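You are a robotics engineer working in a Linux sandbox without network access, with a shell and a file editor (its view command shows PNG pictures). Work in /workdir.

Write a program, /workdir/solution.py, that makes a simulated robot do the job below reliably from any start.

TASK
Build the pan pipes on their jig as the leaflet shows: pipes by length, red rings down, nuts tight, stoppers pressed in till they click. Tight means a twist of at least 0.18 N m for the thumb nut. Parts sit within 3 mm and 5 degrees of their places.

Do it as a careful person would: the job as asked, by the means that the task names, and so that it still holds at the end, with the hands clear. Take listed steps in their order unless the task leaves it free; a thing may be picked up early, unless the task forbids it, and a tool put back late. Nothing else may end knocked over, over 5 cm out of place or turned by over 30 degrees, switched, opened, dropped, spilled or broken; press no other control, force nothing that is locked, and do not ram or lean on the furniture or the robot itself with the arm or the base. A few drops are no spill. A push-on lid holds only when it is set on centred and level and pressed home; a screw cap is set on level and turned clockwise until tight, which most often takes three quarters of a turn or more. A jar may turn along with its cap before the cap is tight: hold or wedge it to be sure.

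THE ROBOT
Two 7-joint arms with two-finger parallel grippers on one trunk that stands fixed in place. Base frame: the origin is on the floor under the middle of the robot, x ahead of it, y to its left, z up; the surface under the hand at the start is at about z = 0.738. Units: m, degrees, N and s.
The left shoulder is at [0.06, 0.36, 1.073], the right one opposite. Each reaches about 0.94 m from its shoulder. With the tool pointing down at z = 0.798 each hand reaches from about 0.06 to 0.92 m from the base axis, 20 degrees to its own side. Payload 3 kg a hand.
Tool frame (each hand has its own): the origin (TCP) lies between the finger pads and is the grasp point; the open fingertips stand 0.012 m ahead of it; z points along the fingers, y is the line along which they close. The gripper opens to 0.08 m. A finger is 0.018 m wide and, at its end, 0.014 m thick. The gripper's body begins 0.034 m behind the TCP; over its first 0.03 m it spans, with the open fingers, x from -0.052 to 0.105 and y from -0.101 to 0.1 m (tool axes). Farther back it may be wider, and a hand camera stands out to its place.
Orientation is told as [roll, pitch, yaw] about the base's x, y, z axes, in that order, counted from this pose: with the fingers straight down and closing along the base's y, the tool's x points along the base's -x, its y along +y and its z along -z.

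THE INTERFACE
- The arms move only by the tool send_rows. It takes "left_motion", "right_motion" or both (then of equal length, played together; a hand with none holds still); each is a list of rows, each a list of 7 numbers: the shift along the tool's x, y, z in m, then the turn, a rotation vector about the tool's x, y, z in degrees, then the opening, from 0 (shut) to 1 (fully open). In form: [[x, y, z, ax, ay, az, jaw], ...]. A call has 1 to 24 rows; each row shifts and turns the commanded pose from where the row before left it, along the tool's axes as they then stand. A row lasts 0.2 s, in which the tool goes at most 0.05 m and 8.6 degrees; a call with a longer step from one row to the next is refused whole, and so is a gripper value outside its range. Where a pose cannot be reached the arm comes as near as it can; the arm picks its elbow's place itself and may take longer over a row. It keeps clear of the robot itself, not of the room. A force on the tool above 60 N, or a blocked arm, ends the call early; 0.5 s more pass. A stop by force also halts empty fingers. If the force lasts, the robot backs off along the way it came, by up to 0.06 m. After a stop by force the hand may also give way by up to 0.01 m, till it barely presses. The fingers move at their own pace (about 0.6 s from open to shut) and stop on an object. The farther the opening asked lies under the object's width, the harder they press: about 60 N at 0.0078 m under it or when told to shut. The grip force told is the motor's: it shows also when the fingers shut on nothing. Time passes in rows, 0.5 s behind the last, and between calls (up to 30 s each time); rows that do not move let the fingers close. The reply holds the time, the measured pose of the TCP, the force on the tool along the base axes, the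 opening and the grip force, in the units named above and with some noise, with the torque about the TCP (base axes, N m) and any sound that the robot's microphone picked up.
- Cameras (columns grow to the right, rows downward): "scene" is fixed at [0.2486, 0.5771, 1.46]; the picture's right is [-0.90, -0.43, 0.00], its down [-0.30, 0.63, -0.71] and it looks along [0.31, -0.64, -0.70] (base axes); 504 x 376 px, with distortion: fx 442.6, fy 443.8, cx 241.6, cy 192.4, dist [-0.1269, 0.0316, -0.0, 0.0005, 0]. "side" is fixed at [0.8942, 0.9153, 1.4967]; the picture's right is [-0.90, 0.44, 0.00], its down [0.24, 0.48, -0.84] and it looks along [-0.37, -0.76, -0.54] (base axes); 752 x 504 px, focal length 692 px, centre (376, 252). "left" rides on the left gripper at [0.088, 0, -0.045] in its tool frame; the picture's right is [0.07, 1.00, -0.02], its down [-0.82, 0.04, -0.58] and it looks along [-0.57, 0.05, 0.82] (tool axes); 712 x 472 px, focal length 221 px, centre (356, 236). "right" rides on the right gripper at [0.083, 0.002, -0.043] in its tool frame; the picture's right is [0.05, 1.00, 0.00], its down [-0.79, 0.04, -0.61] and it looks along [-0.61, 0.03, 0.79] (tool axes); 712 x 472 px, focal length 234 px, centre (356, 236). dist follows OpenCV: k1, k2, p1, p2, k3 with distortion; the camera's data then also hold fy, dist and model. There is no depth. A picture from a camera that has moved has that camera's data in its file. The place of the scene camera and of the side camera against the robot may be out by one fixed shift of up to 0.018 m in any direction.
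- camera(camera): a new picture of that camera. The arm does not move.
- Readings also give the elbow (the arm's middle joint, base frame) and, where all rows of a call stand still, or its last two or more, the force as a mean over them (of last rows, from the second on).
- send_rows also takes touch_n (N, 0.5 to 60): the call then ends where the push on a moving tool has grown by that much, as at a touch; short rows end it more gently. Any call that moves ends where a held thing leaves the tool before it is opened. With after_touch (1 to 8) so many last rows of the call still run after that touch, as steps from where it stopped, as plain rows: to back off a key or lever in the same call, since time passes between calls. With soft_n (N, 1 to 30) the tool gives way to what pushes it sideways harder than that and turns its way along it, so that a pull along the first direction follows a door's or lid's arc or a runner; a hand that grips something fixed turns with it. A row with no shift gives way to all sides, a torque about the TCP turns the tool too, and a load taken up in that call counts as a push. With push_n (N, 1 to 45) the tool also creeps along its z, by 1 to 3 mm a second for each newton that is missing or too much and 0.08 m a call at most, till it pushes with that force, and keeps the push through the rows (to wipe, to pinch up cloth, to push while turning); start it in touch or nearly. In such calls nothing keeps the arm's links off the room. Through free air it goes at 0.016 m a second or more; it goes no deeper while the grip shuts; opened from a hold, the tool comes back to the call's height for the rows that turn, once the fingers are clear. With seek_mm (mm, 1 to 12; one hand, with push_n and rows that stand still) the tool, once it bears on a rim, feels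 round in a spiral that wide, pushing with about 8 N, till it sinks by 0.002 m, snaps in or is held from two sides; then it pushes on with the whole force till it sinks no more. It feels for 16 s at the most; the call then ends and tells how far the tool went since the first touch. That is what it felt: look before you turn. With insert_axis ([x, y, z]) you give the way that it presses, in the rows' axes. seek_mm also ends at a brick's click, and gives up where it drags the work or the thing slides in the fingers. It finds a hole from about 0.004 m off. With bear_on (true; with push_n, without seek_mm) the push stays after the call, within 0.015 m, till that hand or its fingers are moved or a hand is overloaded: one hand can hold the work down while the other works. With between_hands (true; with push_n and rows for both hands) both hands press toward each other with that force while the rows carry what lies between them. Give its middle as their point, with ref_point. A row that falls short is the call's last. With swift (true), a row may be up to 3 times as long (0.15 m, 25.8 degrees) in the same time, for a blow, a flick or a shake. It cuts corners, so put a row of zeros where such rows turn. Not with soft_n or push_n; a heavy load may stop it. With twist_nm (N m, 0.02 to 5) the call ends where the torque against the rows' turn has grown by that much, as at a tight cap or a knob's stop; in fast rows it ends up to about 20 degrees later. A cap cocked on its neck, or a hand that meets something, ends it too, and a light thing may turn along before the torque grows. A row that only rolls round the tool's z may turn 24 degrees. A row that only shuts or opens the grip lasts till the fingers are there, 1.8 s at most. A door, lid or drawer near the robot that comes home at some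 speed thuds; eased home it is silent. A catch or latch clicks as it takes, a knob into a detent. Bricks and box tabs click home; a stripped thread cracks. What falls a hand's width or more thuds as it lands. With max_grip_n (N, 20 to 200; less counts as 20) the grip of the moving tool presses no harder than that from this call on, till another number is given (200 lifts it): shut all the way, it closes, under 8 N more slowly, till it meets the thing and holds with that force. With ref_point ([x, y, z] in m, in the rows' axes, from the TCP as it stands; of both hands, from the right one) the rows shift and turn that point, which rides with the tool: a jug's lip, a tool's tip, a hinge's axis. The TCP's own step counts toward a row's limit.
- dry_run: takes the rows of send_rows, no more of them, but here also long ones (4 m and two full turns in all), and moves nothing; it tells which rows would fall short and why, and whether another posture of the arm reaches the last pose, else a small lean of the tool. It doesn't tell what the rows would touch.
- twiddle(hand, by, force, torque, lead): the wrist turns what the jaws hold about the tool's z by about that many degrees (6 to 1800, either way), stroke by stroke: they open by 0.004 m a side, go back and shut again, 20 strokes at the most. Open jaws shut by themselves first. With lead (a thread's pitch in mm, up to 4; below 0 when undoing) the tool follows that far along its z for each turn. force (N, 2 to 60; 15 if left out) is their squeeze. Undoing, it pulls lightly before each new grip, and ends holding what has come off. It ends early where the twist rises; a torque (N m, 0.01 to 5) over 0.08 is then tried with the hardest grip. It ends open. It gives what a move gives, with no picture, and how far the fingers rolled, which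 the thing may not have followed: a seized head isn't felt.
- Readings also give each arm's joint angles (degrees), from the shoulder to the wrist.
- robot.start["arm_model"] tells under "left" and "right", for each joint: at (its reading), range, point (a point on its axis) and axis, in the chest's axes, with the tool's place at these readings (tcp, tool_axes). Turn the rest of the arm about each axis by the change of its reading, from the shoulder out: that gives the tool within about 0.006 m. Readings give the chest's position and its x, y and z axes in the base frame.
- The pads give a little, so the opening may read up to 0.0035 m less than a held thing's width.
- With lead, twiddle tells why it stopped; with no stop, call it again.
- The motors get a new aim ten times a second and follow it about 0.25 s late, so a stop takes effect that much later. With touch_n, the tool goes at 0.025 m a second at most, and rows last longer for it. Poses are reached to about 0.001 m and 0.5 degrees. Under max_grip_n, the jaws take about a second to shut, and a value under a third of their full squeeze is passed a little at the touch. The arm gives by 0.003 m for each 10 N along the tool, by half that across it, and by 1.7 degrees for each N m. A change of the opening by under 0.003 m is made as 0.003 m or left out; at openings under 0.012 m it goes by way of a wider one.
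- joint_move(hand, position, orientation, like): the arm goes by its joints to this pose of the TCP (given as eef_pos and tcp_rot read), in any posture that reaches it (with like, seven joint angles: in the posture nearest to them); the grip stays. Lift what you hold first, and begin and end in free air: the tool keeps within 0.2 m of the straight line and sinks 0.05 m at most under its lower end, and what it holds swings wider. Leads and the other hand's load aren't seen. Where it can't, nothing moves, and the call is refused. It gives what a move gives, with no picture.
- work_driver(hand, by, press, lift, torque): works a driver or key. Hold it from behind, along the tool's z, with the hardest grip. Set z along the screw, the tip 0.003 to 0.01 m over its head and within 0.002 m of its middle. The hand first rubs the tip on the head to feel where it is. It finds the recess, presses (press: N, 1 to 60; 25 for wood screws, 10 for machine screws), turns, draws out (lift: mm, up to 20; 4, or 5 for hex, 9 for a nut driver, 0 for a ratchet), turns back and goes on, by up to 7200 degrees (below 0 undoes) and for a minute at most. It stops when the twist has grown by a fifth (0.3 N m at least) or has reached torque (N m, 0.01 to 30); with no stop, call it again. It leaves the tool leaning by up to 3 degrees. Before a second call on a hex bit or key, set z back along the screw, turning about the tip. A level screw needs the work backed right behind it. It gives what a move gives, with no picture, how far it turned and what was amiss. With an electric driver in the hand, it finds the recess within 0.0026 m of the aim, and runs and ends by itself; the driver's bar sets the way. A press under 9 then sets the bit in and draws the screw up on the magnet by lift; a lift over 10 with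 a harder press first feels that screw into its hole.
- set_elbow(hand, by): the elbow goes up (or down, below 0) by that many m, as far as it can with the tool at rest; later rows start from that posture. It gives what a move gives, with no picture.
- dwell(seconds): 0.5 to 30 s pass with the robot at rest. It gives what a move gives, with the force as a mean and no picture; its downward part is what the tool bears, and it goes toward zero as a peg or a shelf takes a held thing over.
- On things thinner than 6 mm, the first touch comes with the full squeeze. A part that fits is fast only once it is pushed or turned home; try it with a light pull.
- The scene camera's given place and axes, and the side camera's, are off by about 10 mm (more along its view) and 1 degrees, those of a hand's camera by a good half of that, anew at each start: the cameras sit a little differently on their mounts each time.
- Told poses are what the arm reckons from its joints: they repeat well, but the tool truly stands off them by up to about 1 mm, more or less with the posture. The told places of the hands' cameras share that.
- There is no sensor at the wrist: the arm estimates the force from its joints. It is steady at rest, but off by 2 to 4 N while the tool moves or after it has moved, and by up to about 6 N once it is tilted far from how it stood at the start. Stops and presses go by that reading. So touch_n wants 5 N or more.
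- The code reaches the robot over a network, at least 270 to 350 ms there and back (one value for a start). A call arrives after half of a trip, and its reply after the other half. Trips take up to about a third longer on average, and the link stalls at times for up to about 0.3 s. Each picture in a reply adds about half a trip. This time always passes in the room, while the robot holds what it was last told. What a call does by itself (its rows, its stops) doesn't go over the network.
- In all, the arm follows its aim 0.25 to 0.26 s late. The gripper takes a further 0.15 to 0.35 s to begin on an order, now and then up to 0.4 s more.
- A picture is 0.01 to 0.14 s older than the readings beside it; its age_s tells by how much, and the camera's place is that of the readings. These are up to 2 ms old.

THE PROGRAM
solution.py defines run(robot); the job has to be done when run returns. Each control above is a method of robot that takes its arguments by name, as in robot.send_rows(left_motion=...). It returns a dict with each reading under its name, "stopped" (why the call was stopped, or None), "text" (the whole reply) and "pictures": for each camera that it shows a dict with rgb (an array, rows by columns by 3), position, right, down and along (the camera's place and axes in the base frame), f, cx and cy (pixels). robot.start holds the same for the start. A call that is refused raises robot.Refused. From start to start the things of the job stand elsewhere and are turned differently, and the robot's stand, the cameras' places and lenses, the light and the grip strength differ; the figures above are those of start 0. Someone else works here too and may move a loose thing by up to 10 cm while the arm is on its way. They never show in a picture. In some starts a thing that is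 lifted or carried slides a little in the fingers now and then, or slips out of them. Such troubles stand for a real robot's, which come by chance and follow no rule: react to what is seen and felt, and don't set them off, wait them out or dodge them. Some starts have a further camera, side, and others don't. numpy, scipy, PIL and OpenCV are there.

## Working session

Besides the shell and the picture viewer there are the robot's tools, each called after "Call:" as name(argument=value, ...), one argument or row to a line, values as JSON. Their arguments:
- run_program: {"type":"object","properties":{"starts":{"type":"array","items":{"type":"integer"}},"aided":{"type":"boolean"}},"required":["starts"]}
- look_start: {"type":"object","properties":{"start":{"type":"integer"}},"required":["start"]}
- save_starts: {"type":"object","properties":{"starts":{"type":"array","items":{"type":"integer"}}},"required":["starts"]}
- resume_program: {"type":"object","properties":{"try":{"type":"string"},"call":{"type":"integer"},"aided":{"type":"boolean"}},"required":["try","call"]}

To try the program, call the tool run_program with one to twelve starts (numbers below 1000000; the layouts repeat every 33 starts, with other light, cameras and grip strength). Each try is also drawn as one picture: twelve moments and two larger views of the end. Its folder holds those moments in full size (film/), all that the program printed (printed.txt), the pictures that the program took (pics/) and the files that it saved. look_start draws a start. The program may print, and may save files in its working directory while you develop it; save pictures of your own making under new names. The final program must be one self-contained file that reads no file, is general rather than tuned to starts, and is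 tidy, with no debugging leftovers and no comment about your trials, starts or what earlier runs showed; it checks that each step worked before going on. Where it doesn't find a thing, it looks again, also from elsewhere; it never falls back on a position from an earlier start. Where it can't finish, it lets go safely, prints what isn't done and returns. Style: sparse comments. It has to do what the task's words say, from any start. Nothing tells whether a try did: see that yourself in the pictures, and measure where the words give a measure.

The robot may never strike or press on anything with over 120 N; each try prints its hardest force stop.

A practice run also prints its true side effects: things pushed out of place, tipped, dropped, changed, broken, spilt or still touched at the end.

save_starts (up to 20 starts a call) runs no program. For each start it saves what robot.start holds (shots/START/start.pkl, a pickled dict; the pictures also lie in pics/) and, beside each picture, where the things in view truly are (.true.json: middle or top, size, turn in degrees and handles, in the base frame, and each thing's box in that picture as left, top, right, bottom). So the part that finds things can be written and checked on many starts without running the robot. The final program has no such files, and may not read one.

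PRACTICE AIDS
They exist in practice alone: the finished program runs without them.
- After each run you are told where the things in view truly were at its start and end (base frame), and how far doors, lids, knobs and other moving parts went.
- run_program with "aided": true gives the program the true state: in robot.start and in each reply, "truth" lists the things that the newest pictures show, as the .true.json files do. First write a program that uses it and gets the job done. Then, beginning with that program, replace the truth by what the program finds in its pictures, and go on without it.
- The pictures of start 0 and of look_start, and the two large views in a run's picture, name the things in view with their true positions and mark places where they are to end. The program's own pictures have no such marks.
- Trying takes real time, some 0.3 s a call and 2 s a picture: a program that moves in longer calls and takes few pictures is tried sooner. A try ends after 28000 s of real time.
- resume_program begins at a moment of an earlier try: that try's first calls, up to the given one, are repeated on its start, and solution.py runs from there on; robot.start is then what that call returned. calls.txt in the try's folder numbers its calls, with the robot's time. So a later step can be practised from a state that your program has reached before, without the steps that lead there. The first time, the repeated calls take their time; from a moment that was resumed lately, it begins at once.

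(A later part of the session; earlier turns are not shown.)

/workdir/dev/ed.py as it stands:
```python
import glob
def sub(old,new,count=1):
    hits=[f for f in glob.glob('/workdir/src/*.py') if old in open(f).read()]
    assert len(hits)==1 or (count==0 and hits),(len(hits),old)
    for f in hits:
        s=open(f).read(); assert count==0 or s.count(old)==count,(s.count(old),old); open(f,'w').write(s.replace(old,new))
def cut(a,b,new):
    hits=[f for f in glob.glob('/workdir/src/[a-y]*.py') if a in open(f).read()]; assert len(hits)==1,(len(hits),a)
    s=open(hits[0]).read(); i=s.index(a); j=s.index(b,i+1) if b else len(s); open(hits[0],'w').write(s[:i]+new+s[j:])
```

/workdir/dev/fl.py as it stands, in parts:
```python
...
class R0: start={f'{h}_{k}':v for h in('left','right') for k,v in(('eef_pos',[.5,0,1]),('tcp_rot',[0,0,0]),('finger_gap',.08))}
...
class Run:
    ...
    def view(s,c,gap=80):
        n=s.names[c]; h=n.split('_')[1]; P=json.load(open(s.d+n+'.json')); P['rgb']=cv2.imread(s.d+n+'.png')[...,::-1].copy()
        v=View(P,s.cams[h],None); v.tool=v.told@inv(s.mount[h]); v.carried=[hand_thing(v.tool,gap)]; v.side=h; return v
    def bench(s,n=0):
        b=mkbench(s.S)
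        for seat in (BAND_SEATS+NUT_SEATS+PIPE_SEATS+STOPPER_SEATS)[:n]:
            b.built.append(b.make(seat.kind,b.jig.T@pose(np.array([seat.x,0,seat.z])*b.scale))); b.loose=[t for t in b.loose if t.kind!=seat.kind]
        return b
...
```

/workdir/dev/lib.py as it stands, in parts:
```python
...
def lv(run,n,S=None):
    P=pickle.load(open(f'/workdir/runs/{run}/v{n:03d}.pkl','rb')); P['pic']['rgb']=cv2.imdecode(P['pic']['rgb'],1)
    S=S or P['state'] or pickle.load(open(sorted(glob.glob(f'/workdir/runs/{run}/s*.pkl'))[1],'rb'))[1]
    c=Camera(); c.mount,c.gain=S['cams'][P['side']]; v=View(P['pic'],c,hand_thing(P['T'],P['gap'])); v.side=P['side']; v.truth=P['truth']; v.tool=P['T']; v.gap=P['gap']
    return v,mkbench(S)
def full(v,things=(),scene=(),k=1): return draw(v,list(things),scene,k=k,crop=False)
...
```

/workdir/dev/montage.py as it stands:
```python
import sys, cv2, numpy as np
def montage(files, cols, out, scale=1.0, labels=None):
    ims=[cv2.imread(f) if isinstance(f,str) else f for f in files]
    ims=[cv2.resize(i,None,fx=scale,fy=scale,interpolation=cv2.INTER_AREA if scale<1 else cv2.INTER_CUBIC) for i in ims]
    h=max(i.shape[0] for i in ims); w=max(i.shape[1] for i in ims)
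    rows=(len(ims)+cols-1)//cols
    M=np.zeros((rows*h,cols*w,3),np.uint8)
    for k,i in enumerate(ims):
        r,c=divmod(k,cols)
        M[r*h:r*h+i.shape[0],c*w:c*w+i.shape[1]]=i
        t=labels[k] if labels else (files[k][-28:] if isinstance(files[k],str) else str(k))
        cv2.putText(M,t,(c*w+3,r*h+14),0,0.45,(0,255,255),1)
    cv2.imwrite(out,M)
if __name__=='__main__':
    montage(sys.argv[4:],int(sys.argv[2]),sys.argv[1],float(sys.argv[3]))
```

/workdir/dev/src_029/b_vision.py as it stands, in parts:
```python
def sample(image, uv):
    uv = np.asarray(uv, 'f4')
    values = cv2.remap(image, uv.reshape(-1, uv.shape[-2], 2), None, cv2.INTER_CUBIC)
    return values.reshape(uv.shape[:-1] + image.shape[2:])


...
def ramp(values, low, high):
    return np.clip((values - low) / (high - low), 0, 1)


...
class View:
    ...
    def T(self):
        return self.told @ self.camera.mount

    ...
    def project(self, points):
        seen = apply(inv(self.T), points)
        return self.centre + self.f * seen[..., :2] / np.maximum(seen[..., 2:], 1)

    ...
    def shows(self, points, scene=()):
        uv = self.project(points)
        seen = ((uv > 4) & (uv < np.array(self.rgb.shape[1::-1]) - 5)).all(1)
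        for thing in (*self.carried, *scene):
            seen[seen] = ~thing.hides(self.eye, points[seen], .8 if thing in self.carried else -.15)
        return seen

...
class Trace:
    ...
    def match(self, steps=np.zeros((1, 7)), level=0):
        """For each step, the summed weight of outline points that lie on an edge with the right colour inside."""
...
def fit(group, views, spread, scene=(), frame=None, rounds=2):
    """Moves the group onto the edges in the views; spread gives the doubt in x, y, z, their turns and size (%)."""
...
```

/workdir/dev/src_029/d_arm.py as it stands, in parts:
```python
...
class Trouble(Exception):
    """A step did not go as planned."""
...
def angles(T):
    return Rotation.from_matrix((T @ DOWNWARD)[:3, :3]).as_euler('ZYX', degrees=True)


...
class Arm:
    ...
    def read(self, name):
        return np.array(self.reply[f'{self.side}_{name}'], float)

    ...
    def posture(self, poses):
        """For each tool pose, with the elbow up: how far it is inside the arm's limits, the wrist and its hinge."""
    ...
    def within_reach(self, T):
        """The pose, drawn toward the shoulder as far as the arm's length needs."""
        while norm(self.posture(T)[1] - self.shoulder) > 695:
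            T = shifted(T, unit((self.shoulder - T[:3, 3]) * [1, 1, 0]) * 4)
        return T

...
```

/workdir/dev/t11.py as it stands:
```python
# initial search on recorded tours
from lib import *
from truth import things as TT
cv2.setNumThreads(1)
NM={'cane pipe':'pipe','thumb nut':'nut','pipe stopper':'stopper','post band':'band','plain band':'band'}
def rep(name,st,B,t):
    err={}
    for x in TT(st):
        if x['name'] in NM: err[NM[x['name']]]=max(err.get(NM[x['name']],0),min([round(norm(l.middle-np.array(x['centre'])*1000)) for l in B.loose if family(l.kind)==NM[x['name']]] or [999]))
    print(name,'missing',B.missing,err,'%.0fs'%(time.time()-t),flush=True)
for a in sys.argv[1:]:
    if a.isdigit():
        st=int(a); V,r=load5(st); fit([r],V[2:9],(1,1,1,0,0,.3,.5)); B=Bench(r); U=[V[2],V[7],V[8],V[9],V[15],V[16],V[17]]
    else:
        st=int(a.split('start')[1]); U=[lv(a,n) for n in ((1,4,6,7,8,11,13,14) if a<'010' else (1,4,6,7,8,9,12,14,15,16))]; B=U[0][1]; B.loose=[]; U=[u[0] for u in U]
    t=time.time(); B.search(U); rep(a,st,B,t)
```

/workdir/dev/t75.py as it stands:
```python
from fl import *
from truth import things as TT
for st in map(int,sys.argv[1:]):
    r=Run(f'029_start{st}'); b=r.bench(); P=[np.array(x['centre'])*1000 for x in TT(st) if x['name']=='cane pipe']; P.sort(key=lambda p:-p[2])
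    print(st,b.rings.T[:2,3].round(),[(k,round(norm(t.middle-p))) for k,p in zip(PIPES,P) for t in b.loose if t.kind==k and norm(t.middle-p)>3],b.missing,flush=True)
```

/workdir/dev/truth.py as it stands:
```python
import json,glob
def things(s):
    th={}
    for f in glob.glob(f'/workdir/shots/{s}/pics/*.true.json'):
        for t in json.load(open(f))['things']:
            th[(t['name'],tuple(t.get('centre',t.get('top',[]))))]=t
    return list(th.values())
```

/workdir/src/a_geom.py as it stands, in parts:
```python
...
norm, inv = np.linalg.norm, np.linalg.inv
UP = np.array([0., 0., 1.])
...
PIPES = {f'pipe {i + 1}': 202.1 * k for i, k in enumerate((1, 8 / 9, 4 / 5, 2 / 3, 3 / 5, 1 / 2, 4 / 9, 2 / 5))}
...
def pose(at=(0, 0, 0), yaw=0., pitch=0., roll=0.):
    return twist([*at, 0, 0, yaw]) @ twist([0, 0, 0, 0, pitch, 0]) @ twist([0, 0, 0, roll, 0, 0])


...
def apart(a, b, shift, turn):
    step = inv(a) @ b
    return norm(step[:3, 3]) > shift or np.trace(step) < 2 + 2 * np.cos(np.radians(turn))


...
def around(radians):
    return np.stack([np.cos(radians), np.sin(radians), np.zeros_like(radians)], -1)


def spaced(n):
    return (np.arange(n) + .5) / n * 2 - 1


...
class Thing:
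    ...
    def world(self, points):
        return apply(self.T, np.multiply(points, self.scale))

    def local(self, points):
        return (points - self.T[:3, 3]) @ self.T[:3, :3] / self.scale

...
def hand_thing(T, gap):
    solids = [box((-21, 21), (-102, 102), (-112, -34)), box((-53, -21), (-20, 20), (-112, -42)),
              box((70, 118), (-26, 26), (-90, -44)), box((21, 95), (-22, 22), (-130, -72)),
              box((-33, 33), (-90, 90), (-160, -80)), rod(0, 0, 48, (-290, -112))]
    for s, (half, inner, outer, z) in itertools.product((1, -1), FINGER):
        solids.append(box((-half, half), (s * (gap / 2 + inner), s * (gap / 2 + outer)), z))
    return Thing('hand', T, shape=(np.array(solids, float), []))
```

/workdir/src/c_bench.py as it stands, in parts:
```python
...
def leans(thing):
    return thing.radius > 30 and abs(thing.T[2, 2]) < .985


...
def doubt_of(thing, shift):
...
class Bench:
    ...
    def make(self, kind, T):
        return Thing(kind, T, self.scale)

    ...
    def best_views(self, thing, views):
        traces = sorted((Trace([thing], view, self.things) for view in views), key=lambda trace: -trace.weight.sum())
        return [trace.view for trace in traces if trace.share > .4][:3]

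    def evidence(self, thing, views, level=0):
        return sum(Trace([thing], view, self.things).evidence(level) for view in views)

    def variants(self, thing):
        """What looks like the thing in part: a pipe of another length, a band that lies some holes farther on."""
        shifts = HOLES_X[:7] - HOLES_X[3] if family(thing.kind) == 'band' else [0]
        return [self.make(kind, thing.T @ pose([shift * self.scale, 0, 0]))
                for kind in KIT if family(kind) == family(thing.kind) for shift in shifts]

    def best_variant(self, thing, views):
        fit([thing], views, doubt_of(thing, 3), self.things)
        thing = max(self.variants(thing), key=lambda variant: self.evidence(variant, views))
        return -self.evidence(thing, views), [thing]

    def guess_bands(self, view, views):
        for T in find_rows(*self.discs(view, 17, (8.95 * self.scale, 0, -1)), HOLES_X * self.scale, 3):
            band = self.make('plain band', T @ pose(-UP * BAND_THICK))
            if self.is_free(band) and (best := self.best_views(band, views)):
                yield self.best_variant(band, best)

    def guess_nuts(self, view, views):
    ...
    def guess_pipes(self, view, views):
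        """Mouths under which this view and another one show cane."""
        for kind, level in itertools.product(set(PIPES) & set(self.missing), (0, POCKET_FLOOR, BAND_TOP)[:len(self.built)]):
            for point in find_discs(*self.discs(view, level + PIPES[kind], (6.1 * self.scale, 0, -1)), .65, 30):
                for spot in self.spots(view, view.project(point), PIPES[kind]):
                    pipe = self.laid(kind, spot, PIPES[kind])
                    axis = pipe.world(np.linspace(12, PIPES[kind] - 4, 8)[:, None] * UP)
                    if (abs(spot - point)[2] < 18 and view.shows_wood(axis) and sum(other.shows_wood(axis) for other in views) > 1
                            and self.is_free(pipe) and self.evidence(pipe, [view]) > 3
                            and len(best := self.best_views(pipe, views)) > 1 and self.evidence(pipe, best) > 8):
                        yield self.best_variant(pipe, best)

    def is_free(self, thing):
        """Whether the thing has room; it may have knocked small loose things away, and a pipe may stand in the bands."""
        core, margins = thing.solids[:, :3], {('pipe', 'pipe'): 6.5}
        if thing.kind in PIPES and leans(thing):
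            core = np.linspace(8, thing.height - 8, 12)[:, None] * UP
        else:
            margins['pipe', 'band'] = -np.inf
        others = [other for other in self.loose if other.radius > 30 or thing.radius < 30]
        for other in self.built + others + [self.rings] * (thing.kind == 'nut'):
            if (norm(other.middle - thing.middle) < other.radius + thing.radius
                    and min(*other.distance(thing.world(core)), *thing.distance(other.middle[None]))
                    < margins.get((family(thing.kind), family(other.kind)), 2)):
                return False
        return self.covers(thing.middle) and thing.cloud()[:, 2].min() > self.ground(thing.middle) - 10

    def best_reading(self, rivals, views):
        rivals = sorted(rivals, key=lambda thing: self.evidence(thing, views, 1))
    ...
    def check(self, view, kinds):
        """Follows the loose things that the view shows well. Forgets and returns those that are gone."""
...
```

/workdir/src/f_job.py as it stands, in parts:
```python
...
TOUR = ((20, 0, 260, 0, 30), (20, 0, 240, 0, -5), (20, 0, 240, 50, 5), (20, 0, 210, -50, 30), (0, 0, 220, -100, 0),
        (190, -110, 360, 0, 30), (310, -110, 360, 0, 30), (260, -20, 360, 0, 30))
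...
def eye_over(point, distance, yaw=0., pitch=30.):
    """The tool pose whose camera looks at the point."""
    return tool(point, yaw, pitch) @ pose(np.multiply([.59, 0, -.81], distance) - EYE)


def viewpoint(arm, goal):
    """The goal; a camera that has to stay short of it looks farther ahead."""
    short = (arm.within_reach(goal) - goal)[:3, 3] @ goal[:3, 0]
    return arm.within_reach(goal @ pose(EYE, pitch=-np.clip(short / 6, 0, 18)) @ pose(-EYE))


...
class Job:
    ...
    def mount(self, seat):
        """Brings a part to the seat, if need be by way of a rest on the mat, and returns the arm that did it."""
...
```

```bash
cd /workdir/dev; export OMP_NUM_THREADS=1; cat > t78.py <<'E'
from fl import *
from truth import things as TT
def dark(variant,views,R=3,radii=(5,7.6),hi=.4,pw=2):
    shifts = np.array(list(itertools.product(R*spaced(11), R*spaced(11), [0])))[:, None] + UP * variant.height
    rings = variant.world([shifts + around(spaced(12) * np.pi) * radius for radius in radii])
    return sum(ramp(np.diff(sample(view.features, view.project(rings))[..., 0], axis=0), 0, hi).mean(-1) ** pw for view in views).max()
if __name__=='__main__':
  C=[]
  for st in range(20,31):
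    r=Run(f'029_start{st}'); b=r.bench(); V=[r.view(r.calls[n]) for n in (1,4,6,7,8,9,12,14,15,16)]
    P=[np.array(x['centre'])*1000 for x in TT(st) if x['name']=='cane pipe']; P.sort(key=lambda p:-p[2]); out=[]
    for i,p in enumerate(P):
        for j in (i-1,i+1):
          if 0<=j<8 and i>2:
            t=b.make(f'pipe {j+1}',pose([p[0],p[1],b.mat])); b.loose=[]; fit([t],b.best_views(t,V),doubt_of(t,3),b.things); C.append((st,i,b,t,V))
  for kw in itertools.product((2,3,5),((5,7.6),(5.5,7.3)),(.1,.2,.4),(2,4)):
    q=[]
    for st,i,b,t,V in C:
        d=np.array([dark(x,V,*kw) for x in b.variants(t)[2:]]); q.append(d[i-2]/np.delete(d,i-2).max())
    print(kw,np.sort(q)[[0,1,2,5,10,40]],flush=True)
E
time python3 t78.py
```

```text
(2, (5, 7.6), 0.1, 2) [0.97 0.99 1.05 1.18 1.28 1.78]
(2, (5, 7.6), 0.1, 4) [0.99 1.1  1.16 1.31 1.47 2.4 ]
(2, (5, 7.6), 0.2, 2) [1.06 1.06 1.2  1.28 1.4  2.07]
(2, (5, 7.6), 0.2, 4) [0.99 1.22 1.33 1.41 1.59 2.8 ]
(2, (5, 7.6), 0.4, 2) [0.95 1.13 1.35 1.51 1.65 2.45]
(2, (5, 7.6), 0.4, 4) [0.78 1.23 1.43 1.69 1.94 3.17]
(2, (5.5, 7.3), 0.1, 2) [1.   1.05 1.26 1.27 1.51 1.92]
(2, (5.5, 7.3), 0.1, 4) [0.95 1.14 1.32 1.48 1.7  2.7 ]
(2, (5.5, 7.3), 0.2, 2) [0.98 1.12 1.33 1.52 1.68 2.32]
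(2, (5.5, 7.3), 0.2, 4) [0.84 1.23 1.4  1.84 2.05 3.23]
(2, (5.5, 7.3), 0.4, 2) [0.87 1.16 1.58 1.89 1.97 2.97]
(2, (5.5, 7.3), 0.4, 4) [0.6  1.27 1.86 2.21 2.59 3.83]
(3, (5, 7.6), 0.1, 2) [1.06 1.08 1.1  1.17 1.27 1.71]
(3, (5, 7.6), 0.1, 4) [1.11 1.13 1.24 1.33 1.46 2.25]
(3, (5, 7.6), 0.2, 2) [1.14 1.17 1.21 1.29 1.37 1.92]
(3, (5, 7.6), 0.2, 4) [1.08 1.33 1.35 1.42 1.55 2.61]
(3, (5, 7.6), 0.4, 2) [1.25 1.28 1.35 1.51 1.63 2.31]
(3, (5, 7.6), 0.4, 4) [1.26 1.44 1.45 1.5  1.94 2.96]
(3, (5.5, 7.3), 0.1, 2) [1.15 1.17 1.27 1.31 1.44 1.81]
(3, (5.5, 7.3), 0.1, 4) [1.1  1.32 1.38 1.47 1.82 2.42]
(3, (5.5, 7.3), 0.2, 2) [1.24 1.25 1.36 1.51 1.65 2.2 ]
(3, (5.5, 7.3), 0.2, 4) [1.25 1.45 1.48 1.56 2.08 2.75]
(3, (5.5, 7.3), 0.4, 2) [1.32 1.51 1.51 1.64 2.04 2.69]
(3, (5.5, 7.3), 0.4, 4) [1.29 1.65 1.71 1.93 2.59 3.  ]
(5, (5, 7.6), 0.1, 2) [1.06 1.11 1.12 1.21 1.27 1.58]
(5, (5, 7.6), 0.1, 4) [1.21 1.21 1.31 1.32 1.41 1.98]
(5, (5, 7.6), 0.2, 2) [1.15 1.22 1.24 1.28 1.37 1.81]
(5, (5, 7.6), 0.2, 4) [1.33 1.34 1.36 1.43 1.53 2.25]
(5, (5, 7.6), 0.4, 2) [1.25 1.39 1.39 1.51 1.62 2.07]
(5, (5, 7.6), 0.4, 4) [1.44 1.48 1.48 1.56 1.94 2.63]
(5, (5.5, 7.3), 0.1, 2) [1.16 1.27 1.29 1.34 1.45 1.73]
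(5, (5.5, 7.3), 0.1, 4) [1.36 1.37 1.39 1.48 1.83 2.34]
(5, (5.5, 7.3), 0.2, 2) [1.23 1.37 1.41 1.48 1.63 2.03]
(5, (5.5, 7.3), 0.2, 4) [1.48 1.5  1.51 1.6  2.1  2.63]
(5, (5.5, 7.3), 0.4, 2) [1.5  1.55 1.58 1.63 1.98 2.46]
(5, (5.5, 7.3), 0.4, 4) [1.55 1.71 1.85 1.98 2.37 2.92]
real	0m47.888s
user	0m46.415s
sys	0m1.026s
```

```bash
cd /workdir/dev; export OMP_NUM_THREADS=1; cat > e60.py <<'E'
from ed import *
sub('''    def best_variant(self, thing, views):
        fit([thing], views, doubt_of(thing, 3), self.things)
        thing = max(self.variants(thing), key=lambda variant: self.evidence(variant, views))
        return -self.evidence(thing, views), [thing]

''','''    def identify(self, pipe, views):
        """The standing pipe with the length at which the views agree on a dark mouth."""
        shifts = np.array(list(itertools.product(range(-5, 6), range(-5, 6), [0])))[:, None]
        rims = np.array([shifts + around(spaced(12) * np.pi) * radius for radius in (5.5, 7.3)])

        def darkness(variant):
            shades = [sample(view.features, view.project(variant.world(rims + UP * variant.height)))[..., 0] for view in views]
            return (ramp(np.diff(shades, axis=1), 0, .4).mean(-1) ** 4).sum(0).max()

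        return max(self.variants(pipe), key=lambda variant: darkness(variant) + .1 * (variant.kind == pipe.kind))

''')
sub('''                yield self.best_variant(band, best)
''','''                fit([band], best, doubt_of(band, 3), self.things)
                band = max(self.variants(band), key=lambda variant: self.evidence(variant, best))
                yield -self.evidence(band, best), [band]
''')
sub('''                        yield self.best_variant(pipe, best)
''','''                        fit([pipe], best, doubt_of(pipe, 3), self.things)
                        pipe = self.identify(pipe, views)
                        yield -self.evidence(pipe, best), [pipe]
''')
E
python3 e60.py; cat > t79.py <<'E'
# length check in the two views before the grip
from lib import *
cv2.setNumThreads(1)
n=bad=miss=0
for run in sorted(os.path.basename(d) for p in sys.argv[1:] for d in glob.glob(f'/workdir/runs/{p}')):
    if not os.path.exists(f'/workdir/runs/{run}/log.txt'): continue
    L=open(f'/workdir/runs/{run}/log.txt').read().split(' PLAN ')[1:]
    for l in L:
        m=re.match(r"\d+s \('\w+', '(pipe \d)', 1,",l); vs=re.findall(r'look v(\d+) \w+ observe',l)
        if not m or len(vs)<2: continue
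        (v1,b),(v2,b2)=lv(run,int(vs[0])),lv(run,int(vs[1])); t=[t for t in b2.loose if t.kind==m[1]]
        if not t or leans(t[0]): continue
        t=t[0]; b2.check(v2,[t.kind]); n+=1; k=b2.identify(t,[v1,v2]).kind
        if k!=t.kind: bad+=1; print(run,vs,t.kind,'->',k,t in b2.loose,b2.rings.local(t.T[:3,3]))
        i=int(t.kind[-1])
        for j in (i-1,i+1):
            if 1<=j<=8:
                w=b2.make(f'pipe {j}',t.T); b2.loose=[x for x in b2.loose if x is not t and x.kind!=w.kind and norm((x.T-t.T)[:2,3])>10]+[w]
                if not b2.check(v1,[w.kind]) and not b2.check(v2,[w.kind]) and b2.identify(w,[v1,v2]).kind==w.kind: miss+=1; print('  passes as',w.kind,run,vs,t.kind,b2.rings.local(w.T[:3,3])-b2.rings.local(t.T[:3,3]))
print(n,bad,miss)
E
(python3 t79.py '028*' '027*' '026*' > o1.txt &  python3 t79.py '025*' '024*' '023*' '020*' > o2.txt; wait); cat o1.txt o2.txt
```

```text
  passes as pipe 7 026_start13 ['193', '194'] pipe 6 [ 0.77 -0.78  0.  ]
  passes as pipe 8 026_start13 ['198', '199'] pipe 7 [ 7.35 -1.79  0.  ]
  passes as pipe 8 026_start18 ['088', '089'] pipe 7 [-1.97 -6.5   0.  ]
  passes as pipe 8 026_start19 ['070', '071'] pipe 7 [11.29  1.77  0.  ]
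  passes as pipe 7 028_start16 ['076', '077'] pipe 8 [-9.53 -0.81  0.  ]
  passes as pipe 7 028_start18 ['072', '073'] pipe 6 [9.62 0.55 0.  ]
  passes as pipe 8 028_start18 ['077', '078'] pipe 7 [-1.22 -8.68  0.  ]
  passes as pipe 5 028_start47 ['068', '069'] pipe 4 [6.7  3.83 0.  ]
  passes as pipe 7 028_start47 ['080', '081'] pipe 6 [ 6.53 -6.73  0.  ]
  passes as pipe 8 028_start47 ['085', '086'] pipe 7 [ 6.48 -3.8   0.  ]
  passes as pipe 5 028_start5 ['056', '057'] pipe 4 [ 6.51 -2.36  0.  ]
  passes as pipe 7 028_start5 ['066', '067'] pipe 6 [ 7.38 -4.66  0.  ]
  passes as pipe 8 028_start5 ['071', '072'] pipe 7 [ 8.56 -0.61  0.  ]
  passes as pipe 2 028_start52 ['043', '044'] pipe 1 [7.52 8.83 0.  ]
  passes as pipe 7 028_start52 ['068', '069'] pipe 6 [-0.71 -8.79  0.  ]
  passes as pipe 8 028_start52 ['073', '074'] pipe 7 [9.78 0.76 0.  ]
  passes as pipe 8 028_start69 ['073', '074'] pipe 7 [10.89  1.41  0.  ]
  passes as pipe 7 028_start76 ['076', '077'] pipe 6 [9.24 0.6  0.  ]
  passes as pipe 8 028_start76 ['081', '082'] pipe 7 [5.64 8.55 0.  ]
103 0 19
  passes as pipe 7 020_start19 ['137', '138'] pipe 6 [ -2.37 -10.37   0.  ]
  passes as pipe 8 020_start19 ['142', '143'] pipe 7 [11.08  1.5   0.  ]
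  passes as pipe 7 023_start1 ['089', '090'] pipe 6 [11.61 -1.87  0.  ]
  passes as pipe 8 023_start1 ['149', '150'] pipe 7 [ 9.93 -0.6   0.  ]
  passes as pipe 8 023_start1 ['161', '162'] pipe 7 [ 9.7  -2.93  0.  ]
  passes as pipe 7 023_start10 ['093', '094'] pipe 6 [9.21 0.52 0.  ]
  passes as pipe 8 023_start10 ['115', '116'] pipe 7 [1.3  9.24 0.  ]
  passes as pipe 8 023_start10 ['119', '120'] pipe 7 [ 3.06 -8.63  0.  ]
  passes as pipe 7 023_start14 ['081', '082'] pipe 6 [ -7.79 -12.42   0.  ]
  passes as pipe 8 023_start14 ['146', '147'] pipe 7 [ 0.85 -9.51  0.  ]
  passes as pipe 7 023_start17 ['096', '097'] pipe 6 [11.66  0.41  0.  ]
  passes as pipe 8 023_start17 ['101', '102'] pipe 7 [  0.65 -11.51   0.  ]
  passes as pipe 8 023_start17 ['105', '106'] pipe 7 [-0.46 -7.64  0.  ]
  passes as pipe 8 023_start17 ['118', '119'] pipe 7 [ 4.84 -7.78  0.  ]
  passes as pipe 7 023_start18 ['087', '088'] pipe 6 [  0.01 -12.37   0.  ]
  passes as pipe 7 023_start18 ['100', '101'] pipe 6 [-10.67   6.21   0.  ]
  passes as pipe 8 023_start18 ['105', '106'] pipe 7 [-4.88  9.04  0.  ]
  passes as pipe 8 023_start18 ['115', '116'] pipe 7 [-0.78 -9.51  0.  ]
  passes as pipe 3 023_start2 ['034', '035'] pipe 2 [ 15.06 -10.49   0.  ]
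  passes as pipe 7 023_start2 ['083', '084'] pipe 6 [  0.26 -11.75   0.  ]
97 0 20
```

```bash
cd /workdir/dev; export OMP_NUM_THREADS=1; cat > e61.py <<'E'
from ed import *
sub('''    def identify(self, pipe, views):''','''    def identify(self, pipe, views, doubt):''')
sub('''itertools.product(range(-5, 6), range(-5, 6), [0])''','''itertools.product(*[range(-doubt, doubt + 1)] * 2, [0])''')
sub('''self.identify(pipe, views)''','''self.identify(pipe, views, 5)''')
sub('''                return False
        fit([thing], views, np.maximum(''','''                return False
        if thing.kind in PIPES and not leans(thing) and bench.identify(thing, views, 15).kind != thing.kind:
            raise Trouble(f'what was taken for {thing.kind} has another length')
        fit([thing], views, np.maximum(''')
E
python3 e61.py; sed -i 's/\[v1,v2\])/[v1,v2],15)/g' t79.py
(python3 t79.py '028*' '027*' '026*' > o1.txt &  python3 t79.py '025*' '024*' '023*' '020*' '019*' > o2.txt; wait); cat o1.txt o2.txt
```

```text
026_start13 ['193', '194'] pipe 6 -> pipe 8 True [334.88 -64.73   0.  ]
  passes as pipe 7 026_start13 ['193', '194'] pipe 6 [ 0.77 -0.78  0.  ]
103 1 1
019_start13 ['074', '075'] pipe 6 -> pipe 8 True [334.54 -64.45   0.  ]
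  passes as pipe 7 019_start13 ['074', '075'] pipe 6 [ 1.27 -1.07  0.  ]
  passes as pipe 3 019_start4 ['048', '049'] pipe 2 [ -7.25 -15.54   0.  ]
  passes as pipe 3 019_start6 ['051', '052'] pipe 2 [  2.24 -18.19   0.  ]
  passes as pipe 2 023_start10 ['039', '040'] pipe 3 [ 2.15 -0.04  0.  ]
  passes as pipe 3 023_start17 ['046', '047'] pipe 2 [ -2.32 -20.37   0.  ]
161 1 5
```

```bash
cd /workdir/dev; export OMP_NUM_THREADS=1; cat > t80.py <<'E'
from lib import *
ims=[]
for run,vs,k in (('026_start13',(193,194),'pipe 6'),('023_start10',(39,40),'pipe 3')):
    for n in vs:
        v,b=lv(run,n); t=[t for t in b.loose if t.kind==k]; ims.append(full(v,t,b.things,k=.9))
montage(ims,2,'m.png')
E
python3 t80.py; grep -B4 -A6 "look v193" /workdir/runs/026_start13/log.txt | cut -c1-200
```

```text
1687.3 #877    . r 0 {'hand': 'right', 'position': [0.335, -0.45, 1.1064922634536305], 'orientation': [0.0, 0.0, 0.0], 'like': [-18, -50, 0, 156, 0, 75, -18]} [ 335.  -450.2 1105.8] [0.0, 0.0, 0.1] F 
1687.3 #877   fold [-45. -40.  59. 131.  34.  75.  -3.] [-17. -50.  -1. 156.  -0.  74. -18.]
1693.2 #879    . r 24  [ 712.8  125.6 1086.6] [43.5, -17.4, 0.0] F [1.6, 0.5, -0.4] Tz 0.04 gap 29.9 0.0   
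1696.2 #880    . r 11  [724.1 141.8 951.3] [45.0, -17.9, 0.0] F [0.4, -1.8, -0.3] Tz 0.04 gap 29.9 0.0   
1696.2 #881   look v193 right observe
1699.5 #883    . r 8  [724.2 142.  874.6] [45.0, -17.9, 0.0] F [-1.5, -1.7, -0.2] Tz -0.05 gap 29.9 0.0   
1699.5 #884   look v194 right observe
1701.7 #885    . r 4  [724.1 142.1 869.6] [45.0, -17.9, 0.0] F [-0.1, -1.0, -0.6] Tz 0.05 gap 29.9 0.1   
1702.7 #886    . r 1  [724.4 143.3 868.9] [45.0, -17.9, 0.0] F [-0.6, -0.9, -0.1] Tz 0.05 gap 29.9 0.0   
1706.5 #887    . r 15 {'touch_n': 6} [724.4 142.9 836.7] [45.0, -17.9, 0.0] F [0.7, 0.6, 1.3] Tz -0.02 gap 29.9 0.1   
1706.5 #887   descend left 0.9 off [0.28 0.2 ]
```

View /workdir/dev/m.png

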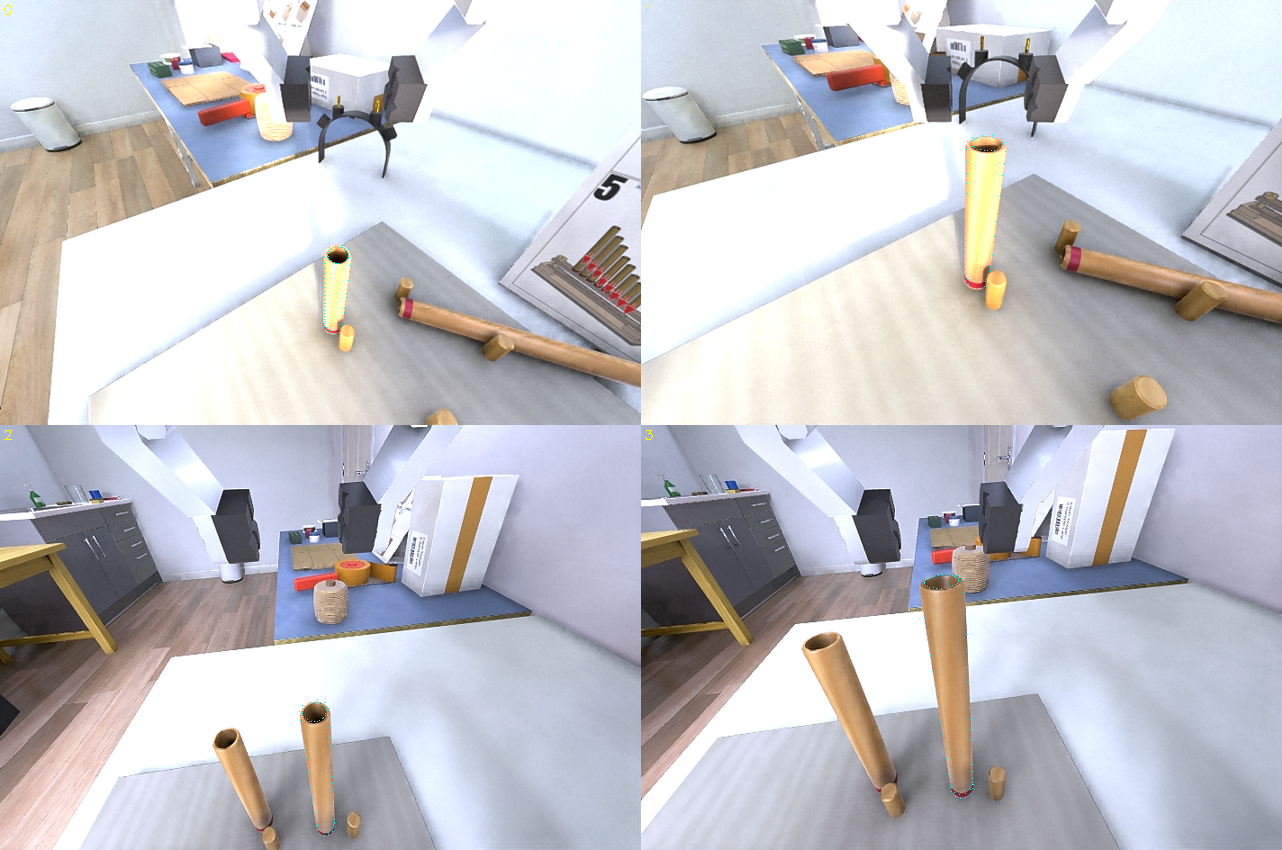

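```bash
cd /workdir/dev; export OMP_NUM_THREADS=1; cat > t79.py <<'E'
# length check in the two views before the grip
from lib import *
cv2.setNumThreads(1)
n=0; bad={5:0,9:0}; miss={5:0,9:0}
for run in sorted(os.path.basename(d) for p in sys.argv[1:] for d in glob.glob(f'/workdir/runs/{p}')):
    if not os.path.exists(f'/workdir/runs/{run}/log.txt'): continue
    L=open(f'/workdir/runs/{run}/log.txt').read().split(' PLAN ')[1:]
    for l in L:
        m=re.match(r"\d+s \('\w+', '(pipe \d)', 1,",l); vs=re.findall(r'look v(\d+) \w+ observe',l)
        if not m or len(vs)<2: continue
        (v1,b),(v2,b2)=lv(run,int(vs[0])),lv(run,int(vs[1])); t=[t for t in b2.loose if t.kind==m[1]]
        if not t or leans(t[0]): continue
        t=t[0]; b2.check(v2,[t.kind]); n+=1
        for D in bad:
            if (k:=b2.identify(t,[v1,v2],D).kind)!=t.kind: bad[D]+=1; print(D,run,vs,t.kind,'->',k)
        i=int(t.kind[-1])
        for j in (i-1,i+1):
            if 1<=j<=8:
                w=b2.make(f'pipe {j}',t.T); b2.loose=[x for x in b2.loose if x is not t and x.kind!=w.kind and norm((x.T-t.T)[:2,3])>25]+[w]
                for _ in range(3):
                    T=w.T; ok=all(not b2.check(v,[w.kind]) and not apart(T,w.T,4,12) for v in (v1,v2))
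                    if ok or w not in b2.loose: break
                for D in miss:
                    if ok and b2.identify(w,[v1,v2],D).kind==w.kind: miss[D]+=1; print('  ',D,'passes as',w.kind,run,vs,t.kind,b2.rings.local(w.T[:3,3])-b2.rings.local(t.T[:3,3]))
print(n,bad,miss)
E
(python3 t79.py '028*' '027*' '026*' '019*'> o1.txt &  python3 t79.py '025*' '024*' '023*' '020*'  > o2.txt; wait); cat o1.txt o2.txt
```

```text
   5 passes as pipe 8 019_start11 ['069', '070'] pipe 7 [ 8.96 -0.08  0.  ]
9 019_start13 ['074', '075'] pipe 6 -> pipe 7
   5 passes as pipe 7 019_start13 ['074', '075'] pipe 6 [ 1.27 -1.07  0.  ]
   9 passes as pipe 7 019_start13 ['074', '075'] pipe 6 [ 1.27 -1.07  0.  ]
   5 passes as pipe 5 019_start15 ['062', '063'] pipe 4 [ 0.62 -6.96 -0.  ]
   5 passes as pipe 8 019_start15 ['077', '078'] pipe 7 [-0.47 -6.53  0.  ]
   5 passes as pipe 8 019_start4 ['073', '074'] pipe 7 [ 5.26 -6.96  0.  ]
   5 passes as pipe 2 019_start6 ['046', '047'] pipe 1 [  7.42 -11.52   0.  ]
   9 passes as pipe 2 019_start6 ['046', '047'] pipe 1 [  7.42 -11.52   0.  ]
   5 passes as pipe 8 019_start8 ['089', '090'] pipe 7 [ 6.86 -1.6   0.  ]
   5 passes as pipe 7 019_start9 ['072', '073'] pipe 6 [ 1.52 -9.46  0.  ]
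9 026_start13 ['193', '194'] pipe 6 -> pipe 7
   5 passes as pipe 7 026_start13 ['193', '194'] pipe 6 [ 0.77 -0.78  0.  ]
   9 passes as pipe 7 026_start13 ['193', '194'] pipe 6 [ 0.77 -0.78  0.  ]
   5 passes as pipe 8 026_start13 ['198', '199'] pipe 7 [ 7.36 -1.78  0.  ]
   5 passes as pipe 8 026_start18 ['088', '089'] pipe 7 [-1.96 -6.52  0.  ]
   5 passes as pipe 7 028_start18 ['072', '073'] pipe 6 [9.64 0.55 0.  ]
   5 passes as pipe 8 028_start18 ['077', '078'] pipe 7 [-1.22 -8.66  0.  ]
   5 passes as pipe 5 028_start47 ['068', '069'] pipe 4 [6.68 3.83 0.  ]
   5 passes as pipe 7 028_start47 ['080', '081'] pipe 6 [ 6.56 -6.78  0.  ]
   5 passes as pipe 8 028_start47 ['085', '086'] pipe 7 [ 6.5  -3.85  0.  ]
   5 passes as pipe 5 028_start5 ['056', '057'] pipe 4 [ 6.5  -2.35  0.  ]
   5 passes as pipe 7 028_start5 ['066', '067'] pipe 6 [ 7.44 -4.72  0.  ]
   5 passes as pipe 8 028_start5 ['071', '072'] pipe 7 [ 8.55 -0.6   0.  ]
   5 passes as pipe 2 028_start52 ['043', '044'] pipe 1 [7.51 8.82 0.  ]
   5 passes as pipe 7 028_start52 ['068', '069'] pipe 6 [-0.76 -8.87  0.  ]
   5 passes as pipe 7 028_start76 ['076', '077'] pipe 6 [9.28 0.6  0.  ]
167 {5: 0, 9: 2} {5: 22, 9: 3}
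   5 passes as pipe 7 023_start1 ['089', '090'] pipe 6 [11.62 -1.87  0.  ]
   9 passes as pipe 7 023_start1 ['089', '090'] pipe 6 [11.62 -1.87  0.  ]
   5 passes as pipe 8 023_start1 ['149', '150'] pipe 7 [ 9.92 -0.59  0.  ]
   5 passes as pipe 8 023_start10 ['119', '120'] pipe 7 [ 3.06 -8.63  0.  ]
   5 passes as pipe 8 023_start17 ['105', '106'] pipe 7 [-0.46 -7.64  0.  ]
   5 passes as pipe 8 023_start17 ['118', '119'] pipe 7 [ 4.84 -7.77  0.  ]
   5 passes as pipe 8 023_start18 ['115', '116'] pipe 7 [-0.79 -9.5   0.  ]
   5 passes as pipe 8 023_start2 ['088', '089'] pipe 7 [ 5.6  -4.92  0.  ]
97 {5: 0, 9: 0} {5: 7, 9: 1}
```

```bash
cd /workdir/dev; export OMP_NUM_THREADS=1; cat > e62.py <<'E'
from ed import *
sub('''    def identify(self, pipe, views, doubt):''','''    def identify(self, pipe, views):''')
sub('''itertools.product(*[range(-doubt, doubt + 1)] * 2, [0])''','''itertools.product(range(-5, 6), range(-5, 6), [0])''')
sub('''self.identify(pipe, views, 5)''','''self.identify(pipe, views)''')
sub('''bench.identify(thing, views, 15)''','''bench.identify(thing, views)''')
E
python3 e62.py; rm /tmp/fl_*; (python3 t75.py $(seq 20 30) | grep -v '^cal\|^missing' > o1.txt & python3 t11.py 018_start{0,10,17,2,3} 019_start{11,13,15,4,6,7,8,9} 020_start{16,18,19,5} 023_start{1,14} $(cd ../runs; ls -d 028_*) > o2.txt 2>&1; wait); cat o1.txt o2.txt
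```

```text
Still running in the background as job /tmp/bash_jobs.1000/3aa786ffebbd (pid 16543).
```

```bash
cat /tmp/bash_jobs.1000/3aa786ffebbd/stdout
```

```text
20 [ 581. -197.] [] []
21 [ 440. -148.] [] []
22 [456.  30.] [] []
23 [658. -33.] [] ['pipe 3']
24 [589. -57.] [] []
25 [600.  27.] [] ['pipe 1']
26 [ 424. -193.] [] []
27 [479.  63.] [] []
28 [642.  71.] [] []
29 [608. -61.] [] []
30 [ 614. -157.] [] ['pipe 1']
018_start0 missing [] {'band': 1, 'pipe': 1, 'nut': 1, 'stopper': 1} 30s
018_start10 missing [] {'band': 2, 'pipe': 1, 'nut': 1, 'stopper': 1} 28s
018_start17 missing [] {'band': 2, 'pipe': 1, 'nut': 1, 'stopper': 1} 29s
018_start2 missing [] {'band': 2, 'pipe': 2, 'nut': 1, 'stopper': 1} 31s
018_start3 missing [] {'band': 1, 'pipe': 1, 'nut': 1, 'stopper': 1} 30s
019_start11 missing [] {'band': 3, 'pipe': 2, 'nut': 1, 'stopper': 1} 30s
019_start13 missing [] {'band': 1, 'pipe': 1, 'nut': 1, 'stopper': 1} 30s
019_start15 missing [] {'band': 1, 'pipe': 2, 'nut': 1, 'stopper': 1} 33s
019_start4 missing [] {'band': 3, 'pipe': 2, 'nut': 2, 'stopper': 2} 31s
019_start6 missing [] {'band': 1, 'pipe': 2, 'nut': 1, 'stopper': 1} 30s
019_start7 missing [] {'band': 1, 'pipe': 1, 'nut': 1, 'stopper': 1} 29s
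019_start8 missing [] {'band': 1, 'pipe': 1, 'nut': 1, 'stopper': 1} 30s
019_start9 missing [] {'band': 2, 'pipe': 2, 'nut': 2, 'stopper': 2} 31s
020_start16 missing [] {'band': 2, 'pipe': 2, 'nut': 1, 'stopper': 1} 28s
020_start18 missing [] {'band': 1, 'pipe': 2, 'nut': 2, 'stopper': 1} 30s
020_start19 missing [] {'band': 2, 'pipe': 1, 'nut': 1, 'stopper': 1} 34s
020_start5 missing [] {'band': 1, 'pipe': 3, 'nut': 1, 'stopper': 1} 35s
023_start1 missing [] {'band': 3, 'pipe': 2, 'nut': 1, 'stopper': 2} 34s
023_start14 missing [] {'band': 2, 'pipe': 2, 'nut': 1, 'stopper': 2} 34s
028_start100 missing [] {} 33s
028_start16 missing [] {'band': 2, 'pipe': 2, 'nut': 2, 'stopper': 1} 32s
028_start18 missing [] {'band': 1, 'pipe': 2, 'nut': 2, 'stopper': 1} 33s
028_start47 missing [] {} 31s
028_start5 missing [] {'band': 1, 'pipe': 2, 'nut': 1, 'stopper': 1} 32s
028_start52 missing [] {} 31s
028_start68 missing ['pipe 7'] {} 35s
028_start69 missing [] {} 27s
028_start76 missing [] {} 31s
```

```bash
cd /workdir/dev; export OMP_NUM_THREADS=1; cat > t81.py <<'E'
from lib import *
a='028_start68'; U=[lv(a,n) for n in (1,4,6,7,8,9,12,14,15,16)]; b=U[0][1]; V=[u[0] for u in U]
print([(t.kind[-1],b.rings.local(t.T[:3,3]).round().tolist()) for t in b.loose if t.kind in PIPES], b.rings.T[:3,3]); L=b.loose; b.loose=[]
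for i,v in enumerate(V):
    print(i,[(round(-e),t[0].kind[-1],b.rings.local(t[0].T[:3,3]).round().astype(int).tolist()) for e,t in b.guess_pipes(v,V)])
E
python3 t81.py; grep -n "missing\|survey\|overviews" ../runs/028_start68/log.txt | head -5 | cut -c1-200
```

```text
[('1', [-237.0, -130.0, 0.0]), ('6', [-238.0, -78.0, 0.0]), ('3', [316.0, -135.0, 0.0]), ('8', [-305.0, -58.0, 0.0]), ('2', [-304.0, -156.0, 0.0]), ('4', [240.0, -155.0, 0.0]), ('5', [234.0, -67.0, 0.0])] [504.13 -54.99 736.12]
0 [(31, '5', [234, -67, 0]), (49, '8', [-305, -58, 0]), (61, '6', [-238, -78, 0])]
1 []
2 [(75, '1', [-237, -130, 0]), (57, '2', [-304, -156, 0]), (49, '8', [-305, -58, 0]), (50, '6', [-239, -78, 0]), (50, '6', [-239, -78, 0]), (21, '8', [-302, -58, 0]), (61, '6', [-238, -78, 0])]
3 [(75, '1', [-237, -130, 0]), (57, '2', [-304, -156, 0]), (49, '8', [-305, -58, 0]), (21, '8', [-302, -58, 0]), (61, '6', [-238, -78, 0])]
4 [(75, '1', [-237, -130, 0]), (57, '2', [-304, -156, 0]), (49, '8', [-305, -58, 0]), (61, '6', [-238, -78, 0])]
5 [(26, '7', [-255, -85, 0]), (61, '6', [-238, -78, 0])]
6 []
7 [(51, '4', [240, -155, 0]), (31, '5', [234, -67, 0]), (59, '3', [316, -135, 0]), (16, '7', [296, -72, 0]), (61, '6', [-238, -78, 0])]
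8 [(51, '4', [240, -155, 0]), (31, '5', [234, -67, 0]), (59, '3', [316, -135, 0]), (16, '7', [296, -72, 0])]
9 [(52, '4', [240, -155, 0]), (31, '5', [234, -67, 0]), (59, '3', [316, -135, 0]), (2, '7', [297, -75, 0]), (16, '7', [296, -72, 0])]
64:  83.2 #41   search [('pipe 1', 1, [-237.0, -130.0, 101.0]), ('pipe 6', 1, [-238.0, -78.0, 51.0]), ('pipe 3', 1, [316.0, -135.0, 81.0]), ('pipe 8', 1, [-305.0, -58.0, 40.0]), ('pipe 2', 1, [-304.0,
70: 119.4 #45   search [] missing ['pipe 7']
74: 123.1 #48   search [('pipe 7', 1, [295.0, -72.0, 45.0])] missing []
75: 123.1 #48   search [] missing []
872:1258.9 #687   search [] missing ['pipe 6']
```

```bash
cd /workdir/dev; export OMP_NUM_THREADS=1; grep -n -A14 "^def cheapest" ../src/e_plan.py; cat > t82.py <<'E'
from fl import *
from truth import things as TT
for st in (23,25,30,28,22):
    r=Run(f'029_start{st}'); b=r.bench(); P=[np.array(x['centre'])*1000 for x in TT(st) if x['name']=='cane pipe']; P.sort(key=lambda p:-p[2]); tops=np.array([p+UP*(p[2]-b.mat) for p in P])
    n0=np.zeros(8,int); n1=n0.copy(); out=[]
    for side in ('right','left'):
        arm=Arm(R0,side); v=r.view(r.calls[1 if side=='right' else 9])
        for i,(x,y,d,yaw,pitch) in enumerate(TOUR):
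            g=eye_over(b.rings.world([x*arm.sign,y,0]),d,yaw*arm.sign,pitch)
            for G,n in ((arm.within_reach(g),n0),(viewpoint(arm,g),n1)):
                v.told=G@r.mount[side]; v.carried=[hand_thing(G,80)]
                if i in (0,3,5,6,7): n+=v.shows(tops+6*UP)
            out.append((round(angles(G)[1]-pitch),round(arm.posture(G)[0][0]),round(G[2,3]-b.mat)))
    print(st,n0,n1,out)
E
python3 t82.py
```

```text
77:def cheapest(options):
78-    return min(filter(None, options), key=lambda option: option[0], default=None)
79-
80-
81-class Room:
82-    """The obstacles for one arm, as points."""
83-
84-    def __init__(self, bench, arm, parked, ignore=()):
85-        self.bench, self.arm, self.laden = bench, arm, arm.load and arm.load not in ignore
86-        self.things = tuple(thing for thing in bench.things if thing not in [*ignore, arm.load])
87-        clouds = [thing.cloud((1.8 if thing in bench.loose else 1.3) if thing.kind in PIPES and stance(thing) else 1)
88-                  for thing in self.things]
89-        edge = [(x, y, 0) for x in range(-400, 401, 6) for y in (113, 107, 101, 95, 80, 60)]
90-        foot = [(x, y, 5) for x in range(-162, 163, 4) for y in range(-42, 43, 4) if abs(x) == 162 or abs(y) == 42]
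91-        other_arm = parked[:3, 3] + list(itertools.product(range(-245, 116, 45), range(-140, 141, 40), range(-270, 361, 45)))
23 [2 2 0 3 3 4 4 4] [3 3 2 3 3 4 4 4] [(-3, 8, 181), (0, 69, 145), (0, 34, 155), (-4, 8, 132), (0, 64, 134), (-17, 9, 297), (-18, 8, 298), (-4, 8, 282), (-5, 7, 184), (0, 70, 145), (0, 28, 155), (-8, 8, 137), (0, 49, 134), (-9, 8, 288), (-5, 7, 283), (0, 28, 278)]
25 [1 2 3 3 4 4 5 3] [2 2 3 3 4 4 5 3] [(0, 9, 178), (0, 67, 145), (0, 27, 155), (-2, 9, 131), (0, 75, 134), (-12, 8, 291), (-13, 8, 291), (0, 9, 278), (0, 24, 178), (0, 59, 145), (0, 31, 155), (0, 19, 129), (0, 73, 134), (0, 14, 278), (0, 31, 278), (0, 52, 278)]
30 [1 2 3 3 3 3 3 3] [2 2 3 3 3 3 3 3] [(0, 40, 178), (0, 49, 145), (0, 43, 155), (0, 45, 129), (0, 66, 134), (0, 10, 278), (0, 17, 278), (0, 52, 278), (-8, 8, 187), (0, 56, 145), (0, 18, 155), (-15, 7, 145), (0, 32, 134), (-18, 8, 298), (-17, 8, 296), (-5, 9, 283)]
28 [3 2 2 3 3 3 4 4] [3 3 2 3 3 3 4 4] [(-7, 7, 185), (0, 66, 145), (0, 25, 155), (-11, 8, 140), (0, 46, 134), (-17, 7, 297), (-17, 8, 297), (-4, 7, 282), (0, 13, 178), (0, 62, 145), (0, 36, 155), (0, 12, 129), (0, 77, 134), (-6, 9, 284), (-3, 8, 281), (0, 39, 278)]
22 [1 3 3 3 4 3 3 4] [1 3 3 3 4 3 3 4] [(0, 68, 178), (0, 46, 145), (0, 19, 155), (0, 55, 129), (0, 56, 134), (0, 48, 278), (0, 51, 278), (0, 57, 278), (0, 70, 178), (0, 37, 145), (0, 24, 155), (0, 70, 129), (0, 48, 134), (0, 53, 278), (0, 54, 278), (0, 59, 278)]
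```

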